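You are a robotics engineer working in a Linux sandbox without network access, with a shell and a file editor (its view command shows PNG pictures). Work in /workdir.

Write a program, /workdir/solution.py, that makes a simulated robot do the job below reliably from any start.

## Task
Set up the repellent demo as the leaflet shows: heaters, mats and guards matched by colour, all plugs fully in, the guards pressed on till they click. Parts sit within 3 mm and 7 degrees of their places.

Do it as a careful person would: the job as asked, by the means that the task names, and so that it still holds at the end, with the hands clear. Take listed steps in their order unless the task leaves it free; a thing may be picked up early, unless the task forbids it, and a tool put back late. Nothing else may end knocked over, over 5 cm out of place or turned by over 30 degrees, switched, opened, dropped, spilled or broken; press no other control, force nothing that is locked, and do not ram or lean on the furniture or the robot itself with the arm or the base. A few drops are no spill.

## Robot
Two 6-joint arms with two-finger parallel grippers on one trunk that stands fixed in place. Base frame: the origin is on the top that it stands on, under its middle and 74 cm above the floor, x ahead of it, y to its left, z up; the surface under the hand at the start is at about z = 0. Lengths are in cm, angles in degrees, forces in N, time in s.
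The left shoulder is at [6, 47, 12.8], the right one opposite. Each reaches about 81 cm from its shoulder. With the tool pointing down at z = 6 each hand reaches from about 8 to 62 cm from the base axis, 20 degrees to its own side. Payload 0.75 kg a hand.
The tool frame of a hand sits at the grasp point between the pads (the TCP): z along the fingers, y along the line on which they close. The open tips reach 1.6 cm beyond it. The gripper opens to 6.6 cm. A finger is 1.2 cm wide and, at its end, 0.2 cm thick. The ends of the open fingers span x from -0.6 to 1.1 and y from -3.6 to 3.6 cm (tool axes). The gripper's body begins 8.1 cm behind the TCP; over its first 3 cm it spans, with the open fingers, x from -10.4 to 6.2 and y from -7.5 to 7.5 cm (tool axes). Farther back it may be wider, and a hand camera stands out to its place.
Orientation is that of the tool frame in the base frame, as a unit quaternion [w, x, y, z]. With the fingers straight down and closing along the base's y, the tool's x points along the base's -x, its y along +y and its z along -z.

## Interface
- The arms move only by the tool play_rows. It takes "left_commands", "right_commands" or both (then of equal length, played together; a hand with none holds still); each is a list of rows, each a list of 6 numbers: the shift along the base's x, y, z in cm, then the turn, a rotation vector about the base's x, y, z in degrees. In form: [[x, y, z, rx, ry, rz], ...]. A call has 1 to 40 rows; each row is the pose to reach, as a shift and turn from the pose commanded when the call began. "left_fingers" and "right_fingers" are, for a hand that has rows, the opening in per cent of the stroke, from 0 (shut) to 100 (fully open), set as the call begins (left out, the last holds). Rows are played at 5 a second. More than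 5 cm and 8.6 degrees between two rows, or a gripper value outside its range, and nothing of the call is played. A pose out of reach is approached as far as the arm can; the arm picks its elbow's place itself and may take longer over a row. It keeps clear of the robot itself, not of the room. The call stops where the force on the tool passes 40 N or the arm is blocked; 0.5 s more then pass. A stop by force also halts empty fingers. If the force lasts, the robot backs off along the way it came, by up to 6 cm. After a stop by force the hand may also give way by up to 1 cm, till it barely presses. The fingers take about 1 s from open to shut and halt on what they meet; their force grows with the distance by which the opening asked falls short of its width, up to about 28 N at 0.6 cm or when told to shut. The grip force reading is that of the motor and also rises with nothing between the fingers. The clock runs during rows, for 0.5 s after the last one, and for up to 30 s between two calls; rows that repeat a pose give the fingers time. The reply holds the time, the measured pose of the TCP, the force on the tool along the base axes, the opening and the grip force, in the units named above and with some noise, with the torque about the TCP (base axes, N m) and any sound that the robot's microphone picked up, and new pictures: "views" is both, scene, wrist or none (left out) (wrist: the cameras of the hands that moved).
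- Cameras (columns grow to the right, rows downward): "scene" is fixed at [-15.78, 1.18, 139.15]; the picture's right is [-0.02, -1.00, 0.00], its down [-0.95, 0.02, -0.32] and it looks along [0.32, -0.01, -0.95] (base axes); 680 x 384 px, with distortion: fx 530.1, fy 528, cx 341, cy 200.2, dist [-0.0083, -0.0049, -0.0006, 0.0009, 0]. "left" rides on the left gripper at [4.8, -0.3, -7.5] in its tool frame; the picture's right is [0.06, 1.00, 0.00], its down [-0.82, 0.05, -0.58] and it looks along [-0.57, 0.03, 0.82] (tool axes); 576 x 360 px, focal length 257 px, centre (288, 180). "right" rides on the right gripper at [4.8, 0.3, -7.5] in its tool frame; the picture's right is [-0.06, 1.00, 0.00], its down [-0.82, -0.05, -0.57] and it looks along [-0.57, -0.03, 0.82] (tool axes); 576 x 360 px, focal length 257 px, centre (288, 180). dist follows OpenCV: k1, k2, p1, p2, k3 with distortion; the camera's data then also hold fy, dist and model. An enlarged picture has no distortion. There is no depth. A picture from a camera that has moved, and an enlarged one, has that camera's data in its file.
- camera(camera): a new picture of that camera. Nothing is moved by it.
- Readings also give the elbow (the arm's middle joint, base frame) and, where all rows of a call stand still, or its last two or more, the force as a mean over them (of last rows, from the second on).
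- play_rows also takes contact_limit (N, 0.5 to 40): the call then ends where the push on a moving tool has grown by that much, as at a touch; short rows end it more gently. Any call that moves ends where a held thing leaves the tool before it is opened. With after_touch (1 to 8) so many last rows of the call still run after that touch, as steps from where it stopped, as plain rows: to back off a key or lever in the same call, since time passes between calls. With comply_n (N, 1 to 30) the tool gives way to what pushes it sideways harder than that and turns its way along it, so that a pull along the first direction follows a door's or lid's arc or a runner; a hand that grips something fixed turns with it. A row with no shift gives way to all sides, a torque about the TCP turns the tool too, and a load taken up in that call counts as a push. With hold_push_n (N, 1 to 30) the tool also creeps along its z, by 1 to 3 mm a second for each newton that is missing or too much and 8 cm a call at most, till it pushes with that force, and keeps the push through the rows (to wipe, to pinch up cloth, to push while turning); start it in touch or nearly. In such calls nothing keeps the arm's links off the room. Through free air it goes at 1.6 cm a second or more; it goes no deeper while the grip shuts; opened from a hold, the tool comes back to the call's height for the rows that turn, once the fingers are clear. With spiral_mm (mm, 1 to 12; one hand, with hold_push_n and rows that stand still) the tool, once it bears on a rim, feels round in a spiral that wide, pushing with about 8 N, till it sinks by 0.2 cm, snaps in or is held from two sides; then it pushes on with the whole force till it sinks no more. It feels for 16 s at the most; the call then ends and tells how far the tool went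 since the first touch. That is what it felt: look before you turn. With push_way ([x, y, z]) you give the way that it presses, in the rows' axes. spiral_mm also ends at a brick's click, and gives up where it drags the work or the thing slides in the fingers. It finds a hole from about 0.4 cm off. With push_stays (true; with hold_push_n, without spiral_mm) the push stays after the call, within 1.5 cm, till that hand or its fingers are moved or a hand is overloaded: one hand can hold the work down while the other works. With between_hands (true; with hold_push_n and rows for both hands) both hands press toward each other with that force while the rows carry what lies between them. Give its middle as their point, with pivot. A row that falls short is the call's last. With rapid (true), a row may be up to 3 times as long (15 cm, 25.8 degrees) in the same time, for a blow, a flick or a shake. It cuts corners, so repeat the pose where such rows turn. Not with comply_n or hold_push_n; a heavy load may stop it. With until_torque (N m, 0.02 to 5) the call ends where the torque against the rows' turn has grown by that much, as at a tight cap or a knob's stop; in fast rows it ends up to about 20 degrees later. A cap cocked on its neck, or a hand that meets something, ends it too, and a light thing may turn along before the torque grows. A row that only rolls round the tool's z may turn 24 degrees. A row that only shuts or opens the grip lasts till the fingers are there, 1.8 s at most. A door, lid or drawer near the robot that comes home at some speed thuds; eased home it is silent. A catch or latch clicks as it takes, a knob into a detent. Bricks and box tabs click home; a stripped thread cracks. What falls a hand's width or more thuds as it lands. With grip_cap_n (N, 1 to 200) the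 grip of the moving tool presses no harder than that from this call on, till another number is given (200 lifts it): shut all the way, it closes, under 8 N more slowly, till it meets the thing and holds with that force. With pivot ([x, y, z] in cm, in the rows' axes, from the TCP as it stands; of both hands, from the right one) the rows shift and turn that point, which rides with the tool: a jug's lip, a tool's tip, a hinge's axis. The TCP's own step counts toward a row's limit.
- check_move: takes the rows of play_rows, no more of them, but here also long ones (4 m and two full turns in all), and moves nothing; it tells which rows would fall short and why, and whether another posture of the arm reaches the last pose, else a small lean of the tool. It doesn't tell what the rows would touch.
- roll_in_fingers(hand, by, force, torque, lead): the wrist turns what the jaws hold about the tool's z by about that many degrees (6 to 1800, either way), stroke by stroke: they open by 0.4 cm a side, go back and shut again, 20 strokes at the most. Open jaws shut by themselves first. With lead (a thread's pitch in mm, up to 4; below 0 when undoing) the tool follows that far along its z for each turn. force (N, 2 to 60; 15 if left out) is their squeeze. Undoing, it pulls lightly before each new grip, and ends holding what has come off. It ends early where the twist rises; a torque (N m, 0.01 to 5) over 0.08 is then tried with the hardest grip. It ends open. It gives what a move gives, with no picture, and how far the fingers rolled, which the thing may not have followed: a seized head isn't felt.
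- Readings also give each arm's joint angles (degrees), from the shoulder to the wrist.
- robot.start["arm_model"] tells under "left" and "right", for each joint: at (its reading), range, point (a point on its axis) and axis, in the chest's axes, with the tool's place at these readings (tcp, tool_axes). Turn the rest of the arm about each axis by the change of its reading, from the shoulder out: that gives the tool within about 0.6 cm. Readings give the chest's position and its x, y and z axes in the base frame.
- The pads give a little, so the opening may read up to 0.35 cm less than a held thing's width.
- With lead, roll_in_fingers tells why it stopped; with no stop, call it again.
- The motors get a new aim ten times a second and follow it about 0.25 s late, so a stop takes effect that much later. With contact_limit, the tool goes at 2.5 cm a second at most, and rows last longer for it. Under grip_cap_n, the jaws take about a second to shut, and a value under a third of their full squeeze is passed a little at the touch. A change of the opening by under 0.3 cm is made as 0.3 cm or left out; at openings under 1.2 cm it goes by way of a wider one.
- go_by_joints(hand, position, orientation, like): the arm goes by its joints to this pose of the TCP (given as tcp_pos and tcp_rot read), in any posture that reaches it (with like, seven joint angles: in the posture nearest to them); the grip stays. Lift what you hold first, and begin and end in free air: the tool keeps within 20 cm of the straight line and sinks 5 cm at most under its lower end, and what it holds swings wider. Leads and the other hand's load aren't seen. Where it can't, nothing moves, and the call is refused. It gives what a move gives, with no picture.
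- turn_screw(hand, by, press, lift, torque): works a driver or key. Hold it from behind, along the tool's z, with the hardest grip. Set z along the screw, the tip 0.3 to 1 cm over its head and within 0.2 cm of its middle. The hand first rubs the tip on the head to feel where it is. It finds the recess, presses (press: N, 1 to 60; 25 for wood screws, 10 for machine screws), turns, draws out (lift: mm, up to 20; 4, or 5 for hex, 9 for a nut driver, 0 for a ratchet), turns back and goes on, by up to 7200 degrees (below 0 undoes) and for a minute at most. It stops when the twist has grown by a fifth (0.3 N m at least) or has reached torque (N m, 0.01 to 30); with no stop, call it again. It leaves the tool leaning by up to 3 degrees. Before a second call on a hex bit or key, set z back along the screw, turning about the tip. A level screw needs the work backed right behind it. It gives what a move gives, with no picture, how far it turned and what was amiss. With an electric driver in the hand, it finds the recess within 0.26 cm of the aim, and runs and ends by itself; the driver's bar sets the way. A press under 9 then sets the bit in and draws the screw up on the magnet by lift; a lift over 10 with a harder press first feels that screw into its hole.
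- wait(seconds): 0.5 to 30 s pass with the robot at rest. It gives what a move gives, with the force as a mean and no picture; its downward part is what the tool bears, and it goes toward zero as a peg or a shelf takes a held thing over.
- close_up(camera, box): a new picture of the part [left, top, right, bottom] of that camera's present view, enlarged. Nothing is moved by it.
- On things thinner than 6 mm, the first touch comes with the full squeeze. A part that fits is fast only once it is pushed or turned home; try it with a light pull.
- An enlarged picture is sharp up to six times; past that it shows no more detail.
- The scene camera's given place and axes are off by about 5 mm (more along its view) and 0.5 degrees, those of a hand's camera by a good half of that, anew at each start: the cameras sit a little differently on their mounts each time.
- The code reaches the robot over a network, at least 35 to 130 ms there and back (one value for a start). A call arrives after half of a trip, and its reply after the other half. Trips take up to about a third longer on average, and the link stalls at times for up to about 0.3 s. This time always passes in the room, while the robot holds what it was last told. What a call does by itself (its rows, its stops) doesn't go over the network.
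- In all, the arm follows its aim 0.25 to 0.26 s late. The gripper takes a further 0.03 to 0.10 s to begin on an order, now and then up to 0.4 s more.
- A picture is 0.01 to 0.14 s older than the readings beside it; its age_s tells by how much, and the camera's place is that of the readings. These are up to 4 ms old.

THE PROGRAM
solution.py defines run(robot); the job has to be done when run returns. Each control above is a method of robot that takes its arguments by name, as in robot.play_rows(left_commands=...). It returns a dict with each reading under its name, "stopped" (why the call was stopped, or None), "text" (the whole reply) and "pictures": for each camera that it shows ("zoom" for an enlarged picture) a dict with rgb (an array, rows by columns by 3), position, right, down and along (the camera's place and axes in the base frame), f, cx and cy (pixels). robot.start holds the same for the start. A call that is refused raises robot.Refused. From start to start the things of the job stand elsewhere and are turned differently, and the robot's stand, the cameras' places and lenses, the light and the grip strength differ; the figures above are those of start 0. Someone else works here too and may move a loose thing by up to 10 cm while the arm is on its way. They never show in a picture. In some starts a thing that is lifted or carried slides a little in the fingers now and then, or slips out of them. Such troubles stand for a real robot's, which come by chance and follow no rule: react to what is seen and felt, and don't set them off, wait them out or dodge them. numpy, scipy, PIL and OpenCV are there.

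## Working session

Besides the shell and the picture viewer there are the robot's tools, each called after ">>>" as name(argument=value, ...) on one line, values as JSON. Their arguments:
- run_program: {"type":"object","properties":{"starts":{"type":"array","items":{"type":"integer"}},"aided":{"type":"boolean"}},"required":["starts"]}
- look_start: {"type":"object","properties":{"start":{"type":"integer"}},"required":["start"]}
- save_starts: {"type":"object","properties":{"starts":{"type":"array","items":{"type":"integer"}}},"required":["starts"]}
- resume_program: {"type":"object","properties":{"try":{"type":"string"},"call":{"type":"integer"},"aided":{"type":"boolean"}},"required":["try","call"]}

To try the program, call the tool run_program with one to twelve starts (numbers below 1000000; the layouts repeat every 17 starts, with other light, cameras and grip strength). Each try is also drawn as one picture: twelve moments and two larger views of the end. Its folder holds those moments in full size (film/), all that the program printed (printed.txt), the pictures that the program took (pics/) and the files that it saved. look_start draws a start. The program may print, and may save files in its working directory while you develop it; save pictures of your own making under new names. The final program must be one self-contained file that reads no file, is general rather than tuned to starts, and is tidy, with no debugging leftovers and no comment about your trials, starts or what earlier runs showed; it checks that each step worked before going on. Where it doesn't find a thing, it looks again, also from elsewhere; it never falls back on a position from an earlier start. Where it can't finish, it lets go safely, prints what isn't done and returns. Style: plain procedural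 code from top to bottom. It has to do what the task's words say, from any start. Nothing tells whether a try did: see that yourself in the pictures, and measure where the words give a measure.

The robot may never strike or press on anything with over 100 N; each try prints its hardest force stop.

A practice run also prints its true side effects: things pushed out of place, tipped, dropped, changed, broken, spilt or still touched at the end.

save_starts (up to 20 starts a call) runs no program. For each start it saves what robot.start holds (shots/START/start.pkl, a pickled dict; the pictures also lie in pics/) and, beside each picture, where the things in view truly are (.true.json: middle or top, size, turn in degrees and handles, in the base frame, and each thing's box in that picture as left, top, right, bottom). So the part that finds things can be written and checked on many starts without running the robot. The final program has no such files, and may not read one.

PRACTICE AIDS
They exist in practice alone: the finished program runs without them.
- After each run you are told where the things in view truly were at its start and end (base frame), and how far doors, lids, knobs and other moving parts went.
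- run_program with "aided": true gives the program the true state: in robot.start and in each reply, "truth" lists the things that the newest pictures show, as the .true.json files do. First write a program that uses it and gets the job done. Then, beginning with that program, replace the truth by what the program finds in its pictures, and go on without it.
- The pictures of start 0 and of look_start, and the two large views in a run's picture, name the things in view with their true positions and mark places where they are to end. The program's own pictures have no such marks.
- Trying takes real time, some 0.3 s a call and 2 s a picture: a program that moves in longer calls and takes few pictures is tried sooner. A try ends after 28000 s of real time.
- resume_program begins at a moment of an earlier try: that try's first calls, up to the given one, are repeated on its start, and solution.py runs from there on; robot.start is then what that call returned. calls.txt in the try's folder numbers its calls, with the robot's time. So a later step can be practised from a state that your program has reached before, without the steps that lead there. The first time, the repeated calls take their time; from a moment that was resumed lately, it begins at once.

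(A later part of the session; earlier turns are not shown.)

```bash
cd /workdir && cat src/00_head* src/10_models* src/15_things* src/20_vision*
```

```text
"""Set up the repellent demo: socket cover, heaters, mats, guards and scent card, in the leaflet's order.

Lengths are in cm, angles in degrees, and a pose is a 4 x 4 matrix in the base frame.
"""
import itertools

import cv2
import numpy as np
from scipy.optimize import least_squares
from scipy.spatial import ConvexHull
from scipy.spatial.transform import Rotation

X, Y, Z = np.eye(3)
HANDS = ("left", "right")
SCENTS = ("lemon", "iris", "rose")
STEPS = ["cover", *(f"{scent} {kind}" for kind in ("heater", "mat", "guard") for scent in SCENTS), "card"]
RANDOM = np.random.default_rng(0)


# ---------------------------------------------------------------- poses

def shift(x=0.0, y=0.0, z=0.0):
    T = np.eye(4)
    T[:3, 3] = x, y, z
    return T


def turn(axis, degrees=1.0):
    T = np.eye(4)
    T[:3, :3] = cv2.Rodrigues(np.radians(degrees) * np.asarray(axis, float))[0]
    return T


def frame(x, y, z, origin):
    T = np.eye(4)
    T[:3] = np.column_stack([x, y, z, origin])
    return T


def inv(T):
    return frame(*T[:3, :3], -T[:3, :3].T @ T[:3, 3])


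def apply(T, points):
    return np.asarray(points, float) @ T[:3, :3].T + T[:3, 3]


def unit(v):
    return v / (np.linalg.norm(v, axis=-1, keepdims=True) + 1e-12)


def pose_of(six):
    """The pose of a shift and a rotation vector."""
    return shift(*six[:3]) @ turn(six[3:])


def six_of(T):
    return np.r_[T[:3, 3], Rotation.from_matrix(T[:3, :3]).as_rotvec(degrees=True)]


def row_between(A, B):
    """The shift and the turn, both in base axes, that take pose A to pose B."""
    return np.r_[B[:3, 3] - A[:3, 3], six_of(B @ inv(A))[3:]]


def moved(T, row):
    """Pose T after a shift and a turn about its own origin, both in base axes."""
    out = turn(row[3:]) @ T
    out[:3, 3] = T[:3, 3] + row[:3]
    return out


def raised(T, height):
    return shift(z=height) @ T


def gap(A, B):
    """The distance and the angle between two poses."""
    row = row_between(A, B)
    return np.linalg.norm(row[:3]), np.linalg.norm(row[3:])


def heading(v):
    return np.degrees(np.arctan2(v[1], v[0]))


def angle(a, b):
    return np.degrees(np.arccos(np.clip(unit(a) @ unit(b), -1, 1)))


def level(T, height):
    """Pose T set upright at the given height."""
    return shift(T[0, 3], T[1, 3], height) @ turn(Z, heading(T[:3, 0]))


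# ---------------------------------------------------------------- shapes of the things

TINTS = {"lemon": (1.31, 1.17, 0.27), "iris": (0.63, 0.51, 1.0), "rose": (1.24, 0.72, 0.97), "green": (0.28, 0.42, 0.28)}
COLOURS = (*TINTS, "white", "grey", "black", "any")
SILHOUETTE, SHARP, PATCH, LINE = range(4)


def box(size, foot, colour, radius=0.0):
    """A box given by its size and the middle of its underside."""
    half = np.array(size) / 2
    return {"middle": np.array(foot) + half[2] * Z, "half": half, "colour": colour, "radius": radius}


def patch(middle, size, colour, normal=Z, along=X, corner=0.0, kind=PATCH):
    """A rectangle printed on a face or cut into it."""
    return {"middle": np.array(middle, float), "half": np.array(size) / 2, "colour": colour, "normal": normal,
            "along": along, "corner": corner, "kind": kind}


def shape(boxes, patches=(), outline=(), spacing=0.2):
    """A thing made of boxes, patches and black outline strokes, with sample points along all its edges."""
    rows = []

    def add(middle, along, reach, first, second, radius, colour, kind, owner):
        count = max(2, round(2 * reach / spacing))
        for s in (np.arange(count) + 0.5) / count * 2 - 1:
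            rows.append([*(middle + s * reach * along), *along, *first, *second, radius, COLOURS.index(colour), kind, owner])

    for owner, b in enumerate(boxes):
        inner = b["half"] - b["radius"]
        for k, s, t in itertools.product(range(3), (-1, 1), (-1, 1)):
            along, first, second = np.roll(np.eye(3), -k, axis=0) * [[1], [s], [t]]
            add(b["middle"] + inner * (first + second), along, inner[k] * 0.92, first, second, b["radius"], b["colour"],
                SILHOUETTE if b["radius"] > 0.1 else SHARP, owner)
    for p in patches:
        axes = p["along"], np.cross(p["normal"], p["along"])
        for k, s in itertools.product((0, 1), (-1, 1)):
            add(p["middle"] + s * p["half"][k] * axes[k], axes[1 - k], 0.85 * p["half"][1 - k] - p["corner"], p["normal"],
                s * axes[k], 0.0, p["colour"], p["kind"], -1)
    for a, b, facing, outward in outline:
        add((a + b) / 2, unit(b - a), np.linalg.norm(b - a) / 2, facing, outward, 0.0, "black", PATCH, -1)
    rows = np.array(rows)
    return {"boxes": boxes, "patches": patches, "point": rows[:, :3], "along": rows[:, 3:6], "first": rows[:, 6:9],
            "second": rows[:, 9:12], "radius": rows[:, 12], "colour": rows[:, 13].astype(int),
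            "kind": rows[:, 14].astype(int), "owner": rows[:, 15].astype(int)}


def finger_outline(opening):
    """The strokes by which the two fingers show against the room in their hand's camera."""
    strokes = []
    for s in (-1, 1):
        near, far, heel, rim, back = (np.array([x, s * (opening / 2 + y), z]) for x, y, z in (
            (0.8, -0.035, 1.6), (-0.17, -0.035, 1.6), (-1.5, 0.343, -2), (0.8, 0.165, 1.6), (1.613, 1.415, -2)))
        for a, b, outward in ((far, near, -s * Y), (far, heel, -s * Y), (rim, back, X)):
            strokes.append((a + 0.1 * (b - a), a + 0.8 * (b - a), unit(X / 2 - Z), outward))
    return shape([], [], strokes, spacing=0.1)


def finger_hulls(opening):
    """Corner points, in the tool's frame, of convex pieces that hold the two fingers."""
    blade = [(0.8, 0, 1.6), (0.8, 0.2, 1.6), (-0.2, 0, 1.6), (-0.2, 0.2, 1.6), (2.4, 2.4, -4.8), (2.4, 0.1, -4.8),
             (-2.5, 0.55, -4.8), (-2.5, 2.2, -4.8)]
    root = [(2.2, 0.2, -3.7), (2.7, 0.2, -4.0), (2.75, 2.1, -4.0), (3.1, 0.2, -5.0), (3.1, 2.1, -5.0), (2.6, 0.1, -6.8),
            (2.6, 2.1, -6.8), (-2.5, 0.5, -5.0), (-2.5, 2.1, -5.0)]
    return [(np.array(piece) + opening / 2 * Y) * [1, s, 1] for piece in (blade, root) for s in (-1, 1)]


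def mask_fingers(view, tool, opening):
    for hull in finger_hulls(opening):
        pixels = np.clip(project(view, apply(tool, hull)), -9000, 9000)
        cv2.fillConvexPoly(view["blind"], cv2.convexHull(pixels.astype(np.int32)), 1)
    grow = 2 * int(1 + view["focal"][0] / 160) + 1
    view["blind"] = cv2.dilate(view["blind"], np.ones((grow, grow), np.uint8))


BOARD_TOP, STRIP_TOP, RAIL_TOP, RAIL_Y = 0.8, 4.2, 2.55, 6.2
BLADE, HEATER_TOP, COLLAR_TOP = 1.6, 3.4, 4.2
SOCKETS = {"lemon": -11.7, "iris": -3.9, "spare": 3.9, "rose": 11.7}
BOARD = shape(
    [box((35.93, 14.92, BOARD_TOP), (0, 0, 0), "green", 0.12),
     box((32.02, 5.62, STRIP_TOP - BOARD_TOP), (0, 0, BOARD_TOP), "white", 0.45),
     box((17.17, 1.28, RAIL_TOP - BOARD_TOP), (0, RAIL_Y, BOARD_TOP), "green")],
    [patch((0, RAIL_Y, RAIL_TOP), (16.08, 0.36), "any")]
    + [patch((x, 0, STRIP_TOP), (4.72, 3.68), "white", corner=0.3, kind=LINE) for x in SOCKETS.values()]
    + [patch((x + s, 0, STRIP_TOP), (0.27, 0.8), "black") for x in SOCKETS.values() for s in (-0.635, 0.635)]
    + [patch((x, -5.3, BOARD_TOP), (6.65, 2.66), name if name in TINTS else "white", corner=0.3) for name, x in SOCKETS.items()],
    spacing=0.4)


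def heater_shape(colour):
    blades = [box((0.15, 0.64, BLADE - 0.2), (x, 0, 0.2 - BLADE), "any") for x in (-0.635, 0.635)]
    body, collar = box((4.4, 5.2, HEATER_TOP), (0, 0, 0), colour, 0.38), box((2.97, 1.18, 0.77), (0, 0, HEATER_TOP), "any")
    return shape([body, collar, *blades], [patch((0, 0, HEATER_TOP + 0.77), (2.35, 0.4), "any")])


def guard_shape(colour):
    vents = [patch((x, 0.9 * s, 1.75), (0.21, 1.29), "any", s * Y) for s in (-1, 1) for x in (-0.9, -0.3, 0.3, 0.9)]
    return shape([box((3.6, 1.8, 2.9), (0, 0, 0), colour)], vents, spacing=0.15)


MODELS = {
    "board": BOARD,
    "cover": shape([box((3.6, 3.2, 0.3), (0, 0, 0), "white", 0.11), box((2.6, 0.8, 1.6), (0, 0, 0.3), "white", 0.18)]
                   + [box((0.15, 0.64, BLADE - 0.1), (x, 0, 0.1 - BLADE), "any") for x in (-0.635, 0.635)], spacing=0.15),
    **{scent + " heater": heater_shape(scent) for scent in SCENTS},
    **{scent + " mat": shape([box((2.2, 0.3, 3.5), (0, 0, 0), scent)], spacing=0.1) for scent in SCENTS},
    **{scent + " guard": guard_shape(scent) for scent in SCENTS},
    "card": shape([box((16, 0.3, 12.5), (0, 0, 0), "green")], spacing=0.3),
    "plug holder": shape([box((14, 15, 2.4), (0, 0, 0), "grey")], spacing=0.4),
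    "mat holder": shape([box((18, 10, 2.6), (0, 0, 0), "grey")], spacing=0.4),
    "leaflet": shape([box((42, 0.3, 30), (0, 0, 0), "white")], spacing=0.6),
    "unseen": shape([box((70, 140, 13), (25, 0, 0), "any"), box((30, 80, 27), (67, 0, 0), "any")], spacing=50),
}
ROOM = shape([box((11, 11, 9), (0, 0, 0), "black", 3), box((4, 4, 60), (-1, 0, 0), "black", 2)]
             + [box(size, (6, y, z), "black", radius) for y in (-47, 47)
                for size, z, radius in (((20.5, 20.5, 2.5), 0, 1.2), ((14, 14, 17), 0, 5), ((22.6, 21.8, 25), -12.5, 8))],
             spacing=50)


# ---------------------------------------------------------------- pictures

def make_view(picture, pose):
    """A picture, freed of distortion and colour cast, with a map for each colour and the camera's pose."""
    rgb = picture["rgb"]
    f, fy, cx, cy = picture["f"], picture.get("fy", picture["f"]), picture["cx"] - 0.5, picture["cy"] - 0.5
    if "dist" in picture:
        K = np.array([[f, 0, cx], [0, fy, cy], [0, 0, 1]])
        rgb = cv2.undistort(rgb, K, np.array(picture["dist"], float))
    rgb = rgb.astype(np.float32)
    pixels = rgb[::3, ::3].reshape(-1, 3)
    high, low = pixels.max(1), pixels.min(1)
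    neutral = pixels[(high - low < 0.27 * high) & (high > 70)]
    rgb /= np.median(neutral, 0) if len(neutral) > 100 else 120.0
    smooth = cv2.GaussianBlur(rgb, (0, 0), 0.7)
    light = smooth.mean(2)
    chroma = (smooth - light[..., None]) / (light[..., None] + 0.04)
    strength = np.linalg.norm(chroma, axis=2)
    maps = []
    for tint in TINTS.values():
        own = (np.array(tint) - np.mean(tint)) / (np.mean(tint) + 0.04)
        share = chroma @ (own / (own @ own)).astype(np.float32)
        hue = share * np.linalg.norm(own) / (strength + 0.01)
        maps.append(np.clip((share - 0.2) / 0.5, 0, 1) * np.clip((hue - 0.72) / 0.13, 0, 1))
    plain = 1 - np.max(maps, 0)
    maps += [plain * np.clip((light - 0.45) / 0.4, 0, 1), plain * np.clip((1.0 - light) / 0.3, 0, 1),
             plain * np.clip((0.6 - light) / 0.3, 0, 1), np.ones_like(light)]
    return {"rgb": rgb, "light": light, "maps": np.array(maps, np.float32), "focal": np.array([f, fy]),
            "centre": np.array([cx, cy]), "pose": pose, "blind": np.zeros(light.shape, np.uint8)}


def camera_pose(picture):
    T = frame(picture["right"], picture["down"], picture["along"], picture["position"])
    return pose_of(six_of(T))


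def project(view, points):
    local = apply(inv(view["pose"]), points)
    return local[..., :2] / np.maximum(local[..., 2:], 0.3) * view["focal"] + view["centre"]


def rays(view, pixels):
    flat = (np.asarray(pixels, float) - view["centre"]) / view["focal"]
    return np.concatenate([flat, np.ones_like(flat[..., :1])], -1) @ view["pose"][:3, :3].T


def on_level(view, pixels, height):
    """Where the pixels' rays meet the given height."""
    way, eye = rays(view, pixels), view["pose"][:3, 3]
    return eye + way * (height - eye[2]) / np.minimum(way[..., 2:], -1e-3)


def sample(image, pixels):
    pixels = pixels.astype(np.float32)
    return cv2.remap(image, pixels[..., 0], pixels[..., 1], cv2.INTER_LINEAR, borderMode=cv2.BORDER_REPLICATE)


def in_sight(view, pixels, border=3):
    """Which pixels lie in the picture and clear of its blind parts."""
    height, width = view["blind"].shape
    inside = ((pixels >= border) & (pixels < [width - border, height - border])).all(-1)
    index = np.where(inside[..., None], pixels, 0).astype(int)
    return inside & (view["blind"][index[..., 1], index[..., 0]] == 0)


def shadowed(b, points, eye, grow):
    """Which points the box hides from the eye."""
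    way = eye - points
    way[np.abs(way) < 1e-9] = 1e-9
    half = np.maximum(b["half"] + grow, 0.01)
    low, high = (b["middle"] - half - points) / way, (b["middle"] + half - points) / way
    near, far = np.minimum(low, high).max(1), np.maximum(low, high).min(1)
    return (far > np.maximum(near, 0)) & (near < 1)


def visible_edges(model, T, view, others=()):
    """The model's edge samples that show in the view: their pixels, normals and how they move with the pose."""
    to_camera = inv(view["pose"]) @ T
    eye = inv(to_camera)[:3, 3]
    ray = unit(model["point"] - eye)
    first, second = (model["first"] * ray).sum(1), (model["second"] * ray).sum(1)
    kind = model["kind"]
    rim = (kind <= SHARP) & (first * second < 0)
    crease = (kind == SHARP) & (first < -0.15) & (second < -0.15)
    index = np.flatnonzero(rim | crease | ((kind >= PATCH) & (first < -0.2)))
    out = unit(np.cross(model["along"][index], ray[index]))
    outward = model["second"][index] + model["first"][index] * (kind[index, None] <= SHARP)
    out *= np.where((out * outward).sum(1) < 0, -1, 1)[:, None]
    points = model["point"][index] + model["radius"][index, None] * out
    local = apply(to_camera, points)
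    pixels = project(view, apply(T, points))
    keep = (local[:, 2] > 2) & in_sight(view, pixels)
    for owner, b in enumerate(model["boxes"]):
        keep &= (model["owner"][index] == owner) | ~shadowed(b, points, eye, -0.02 - 0.1 * b["radius"])
    for other, pose in others:
        to_other = inv(pose) @ T
        for b in other["boxes"]:
            keep &= ~shadowed(b, apply(to_other, points), apply(to_other, eye), -0.02)
    index, points, local, pixels, out = index[keep], points[keep], local[keep], pixels[keep], out[keep]
    lens = np.zeros((len(index), 2, 3))
    lens[:, 0, 0] = lens[:, 1, 1] = 1
    lens[:, :, 2] = -local[:, :2] / local[:, 2:]
    lens = (lens * view["focal"][:, None] / local[:, 2, None, None]) @ to_camera[:3, :3]
    tangent = unit(np.einsum("nij,nj->ni", lens, model["along"][index]))
    normal = tangent[:, ::-1] * [1, -1]
    normal *= np.where(np.einsum("ni,nij,nj->n", normal, lens, out) < 0, -1, 1)[:, None]
    slope = np.einsum("ni,nij->nj", normal, lens)
    return {"index": index, "pixel": pixels, "normal": normal, "tangent": tangent, "crease": crease[index],
            "slope": np.hstack([slope, np.radians(np.cross(points, slope))])}


def edge_scores(model, edges, view, reach):
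    """Across each edge sample: the offsets in pixels, and how well the picture shows that edge at each."""
    offsets = np.arange(-reach - 3, reach + 3.1, 0.5)
    line = edges["pixel"][:, None] + offsets[:, None] * edges["normal"][:, None]
    aside = edges["tangent"][:, None]
    rgb = sum(sample(view["rgb"], line + s * aside) for s in (-1.5, 0, 1.5)) / 3
    rgb = cv2.GaussianBlur(rgb, (7, 1), 1.0)
    colour = model["colour"][edges["index"]]
    own = np.zeros(line.shape[:2], np.float32)
    for c in np.unique(colour):
        own[colour == c] = sample(view["maps"][c], line[colour == c])

    def at(values, step):
        return values[:, 6 + step:values.shape[1] - 6 + step]

    light = rgb.mean(2)
    base = cv2.blur(light, (13, 1))[:, 6:-6] + 0.15
    rise = np.linalg.norm(at(rgb, 1) - at(rgb, -1), axis=2) / base
    inner, outer = at(own, -4), at(own, 4)
    score = rise / (rise + 0.12) * inner * (0.45 + 0.55 * np.clip(inner - outer, 0, 1))
    plain = colour >= len(TINTS)
    darker = (at(light, -3) < at(light, 3)) == (colour != COLOURS.index("white"))[:, None]
    score = np.where(plain[:, None], rise / (rise + 0.12) * inner * np.where(darker, 1.0, 0.5), score)
    score = np.where(edges["crease"][:, None], 0.6 * rise / (rise + 0.12) * np.minimum(inner, outer), score)
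    dip = np.maximum(np.minimum(at(light, -4), at(light, 4)) - at(light, 0), 0) / base
    drawn = (model["kind"][edges["index"]] == LINE)[:, None]
    score = np.where(drawn, dip / (dip + 0.04) * np.minimum(at(own, -6), at(own, 6)), score)
    rise = np.where(drawn, at(light, -4) + at(light, 4) - 2 * at(light, 0), rise)
    before, here, after = rise[:, :-2], rise[:, 1:-1], rise[:, 2:]
    peak = (here > before) & (here >= after) & in_sight(view, line[:, 7:-7], 2)
    exact = offsets[7:-7] + 0.25 * (before - after) / np.minimum(before - 2 * here + after, -1e-6) * peak
    return exact, score[:, 1:-1] * peak


def stiffness_of(slack, about):
    """The inverse covariance of a pose that is known to within the slack in a frame that rides on it."""
    strains = np.array([six_of(inv(about) @ pose_of(step) @ about) for step in 1e-3 * np.eye(6)]) * 1e3 / slack
    return strains @ strains.T


def fit(model, T, views, slack, reaches=(12, 6, 3), others=(), prior=None, about=np.eye(4)):
    """Lay the model's edges on the views, starting at pose T.

    slack is how far (three shifts, three turns, in the frame "about" that rides on the thing) the pose may lie from the prior.
    Gives the pose, the share of its visible edges that were found, and their number.
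    """
    prior = T if prior is None else prior
    stiffness = stiffness_of(slack, about)
    result = {"pose": T, "share": 0.0, "count": 0}
    for reach in reaches:
        seen = [(visible_edges(model, T, view, others), view) for view in views]
        seen = [(edges, *edge_scores(model, edges, view, reach)) for edges, view in seen if len(edges["index"])]
        if not seen:
            return result
        slope = np.vstack([edges["slope"] for edges, _, _ in seen])
        offsets, scores = np.vstack([s[1] for s in seen]), np.vstack([s[2] for s in seen])
        rows = np.arange(len(slope))
        astray = six_of(inv(prior) @ T)
        step = np.zeros(6)
        for width in np.geomspace(0.7 * reach, 0.25 * reach, 8):
            miss = offsets - (slope @ step)[:, None]
            merit = scores ** 2 / (1 + (miss / width) ** 2) ** 2
            best = merit.argmax(1)
            weight = merit[rows, best] / (1 + width ** 2)
            normal = slope.T @ (weight[:, None] * slope) + stiffness
            step = np.linalg.solve(normal, slope.T @ (weight * offsets[rows, best]) - stiffness @ astray)
        T = T @ pose_of(step)
        miss = offsets - (slope @ step)[:, None]
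        found = (np.minimum(scores / 0.4, 1) / (1 + (miss / 1.3) ** 4)).max(1)
        result = {"pose": T, "share": found.mean(), "count": found.sum()}
    return result


def slide(model, T, view, reach, others=()):
    """Turn the pose about the camera, by up to so many pixels, to where its edges meet the picture's best."""
    edges = visible_edges(model, T, view, others)
    if len(edges["index"]) < 8:
        return T
    _, scores = edge_scores(model, edges, view, reach)
    scores = cv2.GaussianBlur(cv2.dilate(scores.astype(np.float32), np.ones((1, 9))), (13, 1), 3)
    rows = np.arange(len(scores))[::1 + len(scores) // 400]
    local = apply(inv(view["pose"]) @ T, model["point"][edges["index"][rows]])
    flat = local[:, :2] / local[:, 2:]
    flow = edges["normal"][rows] + flat * (flat * edges["normal"][rows]).sum(1, keepdims=True)
    steps = np.arange(-reach, reach + 1, 2.0)
    moves = np.array(list(itertools.product(steps, steps)))
    column = np.clip(np.round(2 * (moves @ flow.T + reach) - 1), 0, scores.shape[1] - 1).astype(int)
    du, dv = moves[scores[rows, column].sum(1).argmax()] / view["focal"]
    return view["pose"] @ turn([-dv, du, 0], np.degrees(1)) @ inv(view["pose"]) @ T
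```

```bash
cd /workdir && cat src/33_room* src/35_move* src/40_look*
```

```text
# ---------------------------------------------------------------- keeping clear

FINGER = np.vstack(
    [np.linspace((x, 0.12, 1.48, 0.13), (wide, 0.7, -1.2, 0.55), 7) for x, wide in ((-0.05, -0.8), (0.68, 1.0))]
    + [np.linspace((x * 0.55, 0.85, -1.9, 0.7), (x, 1.25, -4.9, 1.15), 4) for x in (-1.5, 1.9)]
    + [np.linspace((-1.5, 1.2, -6.6, 1.2), (1.6, 1.2, -6.6, 1.2), 3)])
PALM = np.vstack(
    [np.linspace((x, -6.4, -9.4, 1.4), (x, 6.4, -9.4, 1.4), 9) for x in (-1.4, 1.4)]
    + [np.linspace((0, y, -11.5, 3.2), (0, y, -20, 3.2), 4) for y in (-1, 1)]
    + [np.linspace((x, -1.2, z, 1.5), (x, 1.2, z, 1.5), 2)
       for x, z in ((4.9, -8.6), (4.2, -10.5), (-4.5, -13), (-7.3, -12.2), (-9.4, -11), (-10, -12.7), (-7.8, -13.6))])


def hand_balls(opening):
    """Balls (x, y, z, radius) that fill the gripper, in the tool's frame."""
    finger = FINGER + [0, opening / 2, 0, 0]
    return np.vstack([finger, finger * [1, -1, 1, 1], PALM])


def placed(T, balls):
    return np.column_stack([apply(T, balls[:, :3]), balls[:, 3]])


def thing_balls(name):
    """Balls along the edges of a thing, in its own frame."""
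    model = MODELS[name]
    edges = np.column_stack([model["point"], model["radius"]])[model["owner"] >= 0]
    return edges[::1 + len(edges) // 70]


def arm_balls(hand, joints):
    """Balls along the upper arm and the forearm."""
    shoulder, links = ARMS[hand]["shoulder"], ARMS[hand]["links"]
    waist, lean, bend = np.radians(joints[:3])
    out = np.array([np.cos(waist), np.sin(waist), 0])
    elbow = shoulder + links[1] * (np.sin(lean) * out + np.cos(lean) * Z)
    wrist = elbow + links[2] * (np.sin(lean + bend) * out + np.cos(lean + bend) * Z)
    return np.vstack([np.linspace([*shoulder, 5.5], [*elbow, 5.5], 6), np.linspace([*elbow, 4.5], [*wrist, 4], 7)[1:]])


def boxes_of(models, balls=()):
    """Posed models and balls as one table of rounded boxes."""
    boxes = [(shift(*-b["middle"]) @ inv(T), b["half"] - b["radius"], b["radius"]) for model, T in models for b in model["boxes"]]
    boxes += [(shift(-x, -y, -z), np.zeros(3), radius) for x, y, z, radius in balls]
    into, half, radius = (np.array(column) for column in zip(*boxes))
    return {"turn": into[:, :3, :3].reshape(-1, 3).T, "shift": into[:, :3, 3].ravel(), "half": half.ravel(), "radius": radius}


def surroundings(hand, skip=(), alone=False):
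    """All that the hand has to keep clear of; alone, the other arm is left out."""
    models = [(ROOM, np.eye(4))] + [(MODELS[name], T) for name, T in STATE["things"].items() if name not in skip]
    other = other_hand(hand)
    balls = np.vstack([arm_balls(other, ARMS[other]["joints"])[2:], placed(tool_pose(other), np.array([[-1, 0, -9, 11]]))])
    return boxes_of(models, [] if alone else balls + [0, 0, 0, 2])


def clearances(balls, room, table=0.0):
    """How far each ball is from the table and from the nearest box."""
    beyond = np.maximum(np.abs(balls[:, :3] @ room["turn"] + room["shift"]) - room["half"], 0) ** 2
    nearest = (np.sqrt(beyond[:, 0::3] + beyond[:, 1::3] + beyond[:, 2::3]) - room["radius"]).min(1)
    return np.minimum(nearest, balls[:, 2] - table) - balls[:, 3]


def arm_clearance(hand, joints, balls, room):
    """The least room that is left round the forearm and the given balls of the tool."""
    links = arm_balls(hand, joints)
    tool = placed(true_pose(hand, joints), balls)
    own = np.linalg.norm(tool[:, None, :3] - links[:5, :3], axis=2) - tool[:, 3:] - links[:5, 3]
    return min(clearances(np.vstack([tool, links[6:]]), room).min(), own.min())


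def moving_balls(hand):
    """The gripper as it is now, with what it holds."""
    arm = ARMS[hand]
    balls = hand_balls(arm["opening"])
    return np.vstack([balls, placed(arm["grip"], thing_balls(arm["load"]))]) if arm["load"] else balls


def stand_off(hand, near, choices):
    """The first of the poses that is in reach and has a free straight way to a near one; else that one."""
    room, balls = surroundings(hand), moving_balls(hand)
    need = min(arm_clearance(hand, joints_for(hand, near), balls, room) - 0.15, 1)
    for T in choices:
        way = [joints_for(hand, moved(near, share * row_between(near, T))) for share in (0.25, 0.5, 0.75, 1)]
        if all(spare(joints) > 0 and arm_clearance(hand, joints, balls, room) > need for joints in way):
            return T
    return near


def lifted(hand, joints, height):
    """Joint angles with the tool so much higher, drawn in where it would be out of reach."""
    T = raised(true_pose(hand, joints), height)
    if leeway(hand, T) > 0:
        return joints_for(hand, T)
    drawn_in = joints - [0, 1.1 * height, 0, 0, 0, 0]
    return drawn_in if spare(drawn_in) > -5 else joints


def route(hand, goal, margin=3.0):
    """Joint angles to pass through on a free way to the goal, or None."""
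    start, end = ARMS[hand]["joints"], joints_for(hand, goal)
    room, balls = surroundings(hand), moving_balls(hand)
    ends = [(true_pose(hand, q), arm_clearance(hand, q, balls, room)) for q in (start, end)]

    def free(a, b):
        for q in np.linspace(a, b, 2 + int(np.abs((b - a) * [1, 1, 1, 0.4, 0.5, 0.3]).max() / 1.5))[1:]:
            T = true_pose(hand, q)
            need = min([margin] + [left - 0.15 + 0.2 * np.linalg.norm(T[:3, 3] - end_pose[:3, 3]) for end_pose, left in ends])
            if arm_clearance(hand, q, balls, room) < need:
                return False
        return True

    ups = {h: lifted(hand, start, h) if h else start for h in (0, 4, 9, 15, 22)}
    downs = {h: lifted(hand, end, h) if h else end for h in ups}
    ups = {h: q for h, q in ups.items() if free(start, q)}
    downs = {h: q for h, q in downs.items() if free(q, end)}
    pairs = sorted(itertools.product(ups, downs), key=sum)
    for up, down in pairs:
        if free(ups[up], downs[down]):
            return [ups[up], downs[down], end]
    for (up, down), lean, bend in itertools.product(pairs[::-3], (-10, -25, 15), (80, 105)):
        between = np.r_[(start[0] + end[0]) / 2, lean, bend, (start[3:] + end[3:]) / 2]
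        if free(ups[up], between) and free(between, downs[down]):
            return [ups[up], between, downs[down], end]
    return None


# ---------------------------------------------------------------- moving

# The upward force, in N, from which the tool is taken to bear on something, and the hardest that it presses.
TOUCH, HARDEST = 10, 35


class Trouble(Exception):
    """A step did not go as planned."""


def play(hand, poses, opening=None, **options):
    """Command the tool through a list of poses, given as the motors would read them."""
    arm = ARMS[hand]
    if opening is not None:
        options[hand + "_fingers"] = float(np.clip(100 * opening / 6.6, 0, 100))
    options[hand + "_commands"] = [row_between(arm["aim"], T).tolist() for T in poses]
    reply = STATE["robot"].play_rows(**options)
    arm["drag"] = arm["drag"] + inverse(hand, poses[-1]) - aimed(hand)
    note(reply)
    if "out of reach" in reply["text"]:
        reply["stopped"] = "out of reach"
    arm["aim"] = arm["read"] if reply["stopped"] else poses[-1]
    return reply


def check(hand, reply):
    if reply["stopped"]:
        raise Trouble(f"the {hand} arm was stopped: {reply['stopped']}")


def aimed(hand):
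    return inverse(hand, ARMS[hand]["aim"])


def rest(hand):
    """In free air, the arm is commanded to where it is, but for the lag of its joints in their friction."""
    arm = ARMS[hand]
    arm["aim"] = forward(hand, arm["joints"] + arm["drag"])


def follow(hand, path, pace=1.0):
    """Go through a list of joint angles in free air, in rows that are short enough."""
    here, rows, lead = aimed(hand), [], ARMS[hand]["drag"]
    for before, joints in zip([ARMS[hand]["joints"]] + path, path):
        lead = np.clip(lead + joints - before, -STICTION, STICTION)
        goal = joints + lead
        poses = [forward(hand, q) for q in np.linspace(here, goal, 7)]
        length, twist = 6 * np.max([gap(a, b) for a, b in zip(poses, poses[1:])], axis=0)
        count = int(max(length / 3.2, twist / 6.5, np.abs(goal - here).max() / 9) / pace) + 1
        rows += [forward(hand, q) for q in np.linspace(here, goal, count + 1)[1:]]
        here = goal
    for first in range(0, len(rows), 40):
        check(hand, play(hand, rows[first:first + 40]))
    ARMS[hand]["drag"] = lead
    rest(hand)


def travel(hand, goal, pace=1.0):
    """Take the tool to a pose, round whatever is in the way."""
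    way = route(hand, goal) or route(hand, goal, 1.5)
    if way is None:
        raise Trouble(f"the {hand} arm has no free way")
    follow(hand, way, pace)


def park(hand):
    """Take the arm out of the way, unless it is there."""
    joints = np.array([35 if hand == "left" else -35, -25, 105, 0, 90, 0])
    if np.abs(ARMS[hand]["joints"] - joints).max() > 4:
        travel(hand, true_pose(hand, joints))


def make_room(hand):
    """Take the other arm out of this one's way, and this one first where it blocks the other."""
    try:
        park(other_hand(hand))
    except Trouble:
        park(hand)
        park(other_hand(hand))
    open_fingers(other_hand(hand))


def glide(hand, goal, pace=0.5):
    """Take the tool to a pose in a straight line."""
    start = tool_pose(hand)
    row = row_between(start, goal)
    count = int(max(np.linalg.norm(row[:3]) / 1.5, np.linalg.norm(row[3:]) / 5)) + 1
    follow(hand, [joints_for(hand, moved(start, row * k / count)) for k in range(1, count + 1)], pace)


def nudge(hand, row, point, lead=0.0):
    """Add a small shift and turn of a point of the tool to the command, and a share of the joints' friction."""
    arm = ARMS[hand]
    goal = moved(tool_pose(hand) @ shift(*point), row) @ shift(*-np.array(point))
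    step = joints_for(hand, goal) - arm["joints"]
    step += lead * np.clip(np.abs(step) / (0.5 * STICTION), 0, 1) * (np.sign(step) * STICTION - arm["drag"])
    start = aimed(hand)
    count = 1 + int(max(np.array(gap(arm["aim"], forward(hand, start + step))) / [0.7, 2]))
    check(hand, play(hand, [forward(hand, q) for q in np.linspace(start, start + step, count + 1)[1:]]))


def miss_at(hand, goal, point):
    """How far a point of the tool, and the tool's turn, are from where the goal has them."""
    return row_between(tool_pose(hand) @ shift(*point), goal @ shift(*point))


def set_fingers(hand, opening, **options):
    return play(hand, [ARMS[hand]["aim"]] * 3, opening, **options)


def open_fingers(hand):
    if ARMS[hand]["opening"] < 6.4:
        set_fingers(hand, 6.6)


def settle(hand, goal, point, within=0.08, steps=7):
    """Bring a point of the tool to where the goal has it, by small steps against the joints' friction."""
    for _ in range(steps):
        miss = miss_at(hand, goal, point)
        there = np.linalg.norm(miss[:3]) < within and np.linalg.norm(miss[3:]) < 12 * within
        if there or (miss[2] < 0 and ARMS[hand]["force"][2] > TOUCH):
            break
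        nudge(hand, miss * [0.7, 0.7, 0.7, 0.5, 0.5, 0.5], point, 0.4)


def jacobian(hand, point):
    """How a point of the tool shifts, and the tool turns, for a degree of each joint."""
    joints = ARMS[hand]["joints"]
    poses = [forward(hand, joints + step) @ shift(*point) for step in 0.05 * np.eye(7, 6, -1)]
    return np.column_stack([row_between(poses[0], T) / 0.05 for T in poses[1:]])


def hover(hand, goal, point):
    """Come down to the goal again and again till a point of the tool is there, with the joints' friction set for going on down."""
    steps = np.linalg.inv(jacobian(hand, point))
    for count in range(7):
        miss = miss_at(hand, goal, point)
        if count and np.linalg.norm(miss[:2]) < 0.05 and abs(miss[2]) < 0.25:
            break
        joints = aimed(hand) + steps @ (miss * ([0.7, 0.7, 0.7, 0.4, 0.4, 0.4] if count else 1))
        check(hand, play(hand, [forward(hand, joints + height * steps[:, 2]) for height in (0.9, 0.6, 0.3, 0)]))


def bear(hand, point, force):
    """Change the command toward where a point of the tool, held by what it touches, presses down with this force."""
    lacking = np.clip(ARMS[hand]["force"] - force * Z, -8, 8) * [0.5, 0.5, 0.85]
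    give = np.degrees(np.degrees(jacobian(hand, point)[:3].T) / 100 @ lacking / STIFFNESS)
    return play(hand, [forward(hand, aimed(hand) + share * give) for share in (0.5, 1)])


# ---------------------------------------------------------------- looking

def hand_view(hand, picture):
    """A hand camera's picture as a view from where that camera truly is."""
    arm = ARMS[hand]
    tool = tool_pose(hand)
    on_tool = inv(arm["read"]) @ camera_pose(picture)
    view = make_view(picture, tool @ arm["mount"] @ on_tool)
    mask_fingers(view, tool, arm["opening"])
    return view


def frame_box(view, points, margin):
    """The part of a full view that holds these points, in the view's own proportions and enlarged six times at most."""
    size = np.array(view["blind"].shape[::-1])
    pixels = np.clip(project(view, points), 0, size)
    share = np.clip(((np.ptp(pixels, axis=0) + 2 * margin) / size).max(), 1 / 6, 1)
    corner = np.clip((pixels.max(0) + pixels.min(0) - share * size) / 2, 0, (1 - share) * size)
    return [int(round(value)) for value in (*corner, *(corner + share * size))]


def look(camera, points=None, margin=10):
    """A new view from the scene camera or a hand's camera: all of it, or enlarged on the given points."""
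    robot = STATE["robot"]
    if camera != "scene":
        note(robot.wait(seconds=0.5))
    if points is None:
        picture = robot.camera(camera=camera)["pictures"][camera]
    else:
        picture = robot.close_up(camera=camera, box=frame_box(expected_view(camera), points, margin))["pictures"]["zoom"]
    view = make_view(picture, STATE["scene"]["pose"]) if camera == "scene" else hand_view(camera, picture)
    view["robot"] = robot_balls(camera)
    return view


def robot_balls(camera):
    """Balls that cover the robot as this camera sees it."""
    balls = [np.linspace((0, 0, 3, 6), (-1, 0, 12, 3), 3)]
    for hand, arm in ARMS.items():
        balls += [arm_balls(hand, arm["joints"])[:6 if hand == camera else None], [[*arm["shoulder"][:2], 3, 11]]]
        if hand != camera:
            balls.append(placed(tool_pose(hand), np.array([[0, 3, -1.5, 3.5], [0, -3, -1.5, 3.5], [-2, 0, -11, 9], [0, 0, -19, 5]])))
    return np.vstack(balls)


def expected_view(camera):
    """A camera's geometry as it stands now, without taking a picture."""
    return STATE["scene"] if camera == "scene" else view_from(camera, tool_pose(camera))


def view_from(hand, T):
    """The geometry of a hand's camera with the tool at this pose."""
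    return {**ARMS[hand]["lens"], "pose": T @ ARMS[hand]["eye"]}


def viewpoints(hand, target, distance, leans, rolls=(0,)):
    """Reachable and free poses of the tool from which its camera sees a point beyond the fingers, the nearest first."""
    room, balls, found = surroundings(hand), moving_balls(hand), []
    for lean, yaw, roll in itertools.product(leans, range(0, 360, 24), rolls):
        camera = shift(*target) @ turn(Z, yaw) @ turn(X, 180 - lean) @ shift(z=-distance) @ turn(Z, roll) @ turn(X, -14)
        T = camera @ inv(ARMS[hand]["eye"])
        if T[2, 3] > 8 and leeway(hand, T) > 3 and arm_clearance(hand, joints_for(hand, T), balls, room) > 2.5:
            found.append(T)
    return sorted(found, key=lambda T: np.linalg.norm(joints_for(hand, T) - ARMS[hand]["joints"]))


def calibrate_mount(hand, picture):
    """Find how the hand's camera truly sits, from the open fingers in its picture."""
    arm = ARMS[hand]
    on_tool = inv(arm["read"]) @ camera_pose(picture)
    view = make_view(picture, on_tool)
    fingers = finger_outline(arm["opening"])
    starts = [slide(fingers, shift(z=depth), view, 20) for depth in (-0.35, 0, 0.35)]
    fits = [fit(fingers, T, [view], (0.3, 0.3, 0.3, 0.2, 0.2, 0.2), prior=np.eye(4)) for T in starts]
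    found = max(fits, key=lambda r: r["share"])
    if found["share"] > arm.get("mount_share", 0):
        mask_fingers(view, found["pose"], arm["opening"])
        arm.update(mount=inv(found["pose"]), mount_share=found["share"], eye=inv(found["pose"]) @ on_tool,
                   lens={key: view[key] for key in ("focal", "centre", "blind")})


def place_board(view, guess, rough=False, others=()):
    """The board's pose in a view; from a rough guess it is also sought along its length."""
    if not rough:
        found = fit(BOARD, guess, [view], (0.5, 0.5, 0.5, 1, 1, 1), (10, 5, 3), others)
        if found["share"] > 0.8:
            return found
    found = fit(BOARD, slide(BOARD, guess, view, 40, others), [view], (3, 3, 3, 5, 5, 5), (24, 12, 6, 3), others)
    for _ in range(2):
        if found["share"] < 0.88:
            tries = [fit(BOARD, found["pose"] @ shift(x), [view], (1, 1, 1, 3, 3, 3), (8, 6, 3), others)
                     for x in (-3, -2, -1.3, -0.6, 0, 0.6, 1.3, 2, 3)]
            found = max([found] + tries, key=lambda r: r["share"])
    return found


def search_board(view):
    """Find the board anywhere on the table by its green field, white strip and coloured labels."""
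    spots = [(x, y, BOARD_TOP, 3) for x in np.linspace(-16.8, 16.8, 9) for y in (5, -3.4, -7)]
    spots += [(x, y, STRIP_TOP, 4) for x in np.linspace(-14, 14, 8) for y in (-1.4, 1.4)]
    spots += [(SOCKETS[name] + x, -5.3, BOARD_TOP, k) for k, name in enumerate(SCENTS) for x in (-2, -1, 0, 1, 2)]
    spots = np.array(spots)
    maps = [cv2.blur(cv2.dilate(m, np.ones((3, 3))), (5, 5)) for m in view["maps"][:5]]
    grid = np.array(list(itertools.product(np.arange(15, 55, 1.0), np.arange(-35, 35, 1.0), [0])))
    best = []
    for yaw in range(-140, -39, 4):
        pixels = project(view, grid[:, None] + apply(turn(Z, yaw), spots[:, :3]))
        score = sum(sample(maps[k], pixels[:, spots[:, 3] == k]).sum(1) for k in range(5))
        best.append((score.max(), shift(*grid[score.argmax()]) @ turn(Z, yaw)))
    best.sort(key=lambda item: -item[0])
    return max((fit(BOARD, T, [view], (2, 2, 1, 1, 1, 5), (8, 5, 3)) for _, T in best[:3]), key=lambda r: r["count"])


def find_board():
    """The board's rough pose and how many cm that may be off: by the scene camera or, where that sees it badly, by a hand's."""
    best = {**search_board(STATE["scene"]), "doubt": 1.0}
    for hand, y in (("left", 0), ("right", 0), ("left", 15), ("right", -15)):
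        if best["share"] < 0.75:
            for view in look_from(hand, viewpoints(hand, (32, y, 0), 45, (10, 30))):
                found, eye = place_board(view, search_board(view)["pose"], rough=True), shift(*view["pose"][:3, 3])
                found["pose"] = eye @ turn(np.cross(found["pose"][:3, 2], Z), np.degrees(1)) @ inv(eye) @ found["pose"]
                print("  board", view["id"], round(found["share"], 2), round(found["count"]), six_of(found["pose"]))  #DBG
                best = max(best, {**found, "doubt": 3.0}, key=lambda r: r["share"] * r["count"])
            park(hand)
    print("  board", round(best["share"], 2), round(best["count"]), six_of(best["pose"]))  #DBG
    return level(best["pose"], 0), best["doubt"]


def calibrate_arms(sightings, guess, doubt):
    """From the hand cameras' poses relative to the board: the board's place and each arm's standing joint errors."""
    spread = np.r_[doubt, doubt, doubt ** 1.5 * 0.7, np.tile([0.8, 0.6, 0.8, 3, 3, 3, 0.15, 0.1, 0.25], 2)]

    def adopt(x):
        STATE["things"]["board"] = shift(x[0], x[1]) @ guess @ turn(Z, x[2])
        for k, hand in enumerate(HANDS):
            ARMS[hand]["bias"] = x[3 + 9 * k:12 + 9 * k]

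    def misses(x):
        adopt(x)
        board = STATE["things"]["board"]
        rows = [row_between(true_pose(hand, joints), board @ seen @ inv(ARMS[hand]["eye"])) for hand, joints, seen in sightings]
        return np.r_[(np.array(rows) / [0.07, 0.07, 0.07, 0.2, 0.2, 0.2]).ravel(), x / spread]

    adopt(least_squares(misses, np.zeros(21), loss="soft_l1", x_scale=spread).x)


def calibrate():
    """Find the board, and learn from it how the arms and the scene camera truly stand."""
    robot, things = STATE["robot"], STATE["things"]
    things["unseen"] = np.eye(4)
    for hand in HANDS:
        calibrate_mount(hand, robot.start["pictures"][hand])
        park(hand)
    picture = robot.camera(camera="scene")["pictures"]["scene"]
    STATE["scene"] = make_view(picture, camera_pose(picture))
    guess, doubt = find_board()
    things["board"], sightings = guess, []
    for hand, side in zip(HANDS, (-1, 1)):
        choices = [T for x, distance in ((5, 24), (8, 29), (3, 31))
                   for T in viewpoints(hand, apply(things["board"], (side * x, -1, 3)), distance, (10, 30, 45))]
        visited, earlier = [ARMS[hand]["joints"]], len(sightings)
        while choices and len(sightings) < earlier + 6 and len(visited) < 12:
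            novelty = [min(np.linalg.norm((joints_for(hand, T) - q) * [1, 1, 1, 1, 1, 0.5]) for q in visited) for T in choices]
            travel(hand, choices.pop(np.argmax(novelty)))
            note(robot.wait(seconds=0.5))
            visited.append(ARMS[hand]["joints"])
            picture = robot.camera(camera=hand)["pictures"][hand]
            calibrate_mount(hand, picture)
            view = hand_view(hand, picture)
            found = place_board(view, things["board"], rough=True)
            print("  calibrate", view["id"], round(found["share"], 2), row_between(things["board"], found["pose"]))  #DBG
            if found["share"] > 0.75:
                sightings.append((hand, ARMS[hand]["joints"], inv(found["pose"]) @ view["pose"]))
                calibrate_arms(sightings, guess, doubt)
        park(hand)
        if len(sightings) < earlier + 4:
            raise Trouble(f"the {hand} hand's camera doesn't find the board")
    print("  arms", six_of(things["board"]))  #DBG
    view = look("scene", apply(things["board"], BOARD["point"]), 15)
    found = place_board(view, things["board"], rough=True)
    found = fit(BOARD, found["pose"], [view], (0.3, 0.3, 0.3, 0.1, 0.1, 0.1), (6, 3), prior=things["board"])
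    print("  scene", round(found["share"], 2), row_between(things["board"], found["pose"]))  #DBG
    if found["share"] > 0.5 and gap(things["board"], found["pose"])[0] < 3 + doubt:
        STATE["scene"]["pose"] = things["board"] @ inv(found["pose"]) @ view["pose"]


def look_from(hand, choices, points=None, margin=10):
    """Go to the first of the poses that there is a way to, and take a view of the points."""
    for T in choices[:6]:
        way = route(hand, T)
        if way:
            follow(hand, way)
            return [look(hand, points, margin)]
    return []


def well_seen(hand, T, points):
    """Which of the points the hand's camera would see from this pose of the tool, near enough and from above."""
    view = view_from(hand, T)
    eye = view["pose"][:3, 3]
    hidden = np.any([shadowed(b, points, eye, 0) for b in ROOM["boxes"]], 0)
    return in_sight(view, project(view, points), 15) & (np.linalg.norm(points - eye, axis=1) < min(62, 1.6 * eye[2])) & ~hidden


def overview():
    """Views of the whole table, from both hands and from the scene camera."""
    table = np.array(list(itertools.product(range(0, 61, 4), range(-64, 65, 4), [2])), float)
    wanted, views = np.ones(len(table)), []
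    for hand, side in zip(HANDS, (1, -1)):
        aims = np.array(list(itertools.product((15, 30, 45), (0, 20 * side, 40 * side)))) + RANDOM.uniform(-5, 5, (9, 2))
        choices = [T for x, y in aims for T in viewpoints(hand, (x, y, 0), 45, (10, 30))]
        sees = np.array([well_seen(hand, T, table) for T in choices], float) * np.where(side * table[:, 1] > -8, 1, 0.2)
        for _ in range(5):
            order = np.argsort(-sees @ wanted)
            views += look_from(hand, [choices[k] for k in order])
            wanted[well_seen(hand, tool_pose(hand), table)] *= 0.25
        park(hand)
    for x, y in itertools.product((15, 45), (44, 0, -44)):
        views.append(look("scene", [(x + a, y + b, 0) for a in (-16, 16) for b in (-23, 23)], 2))
    return views
```

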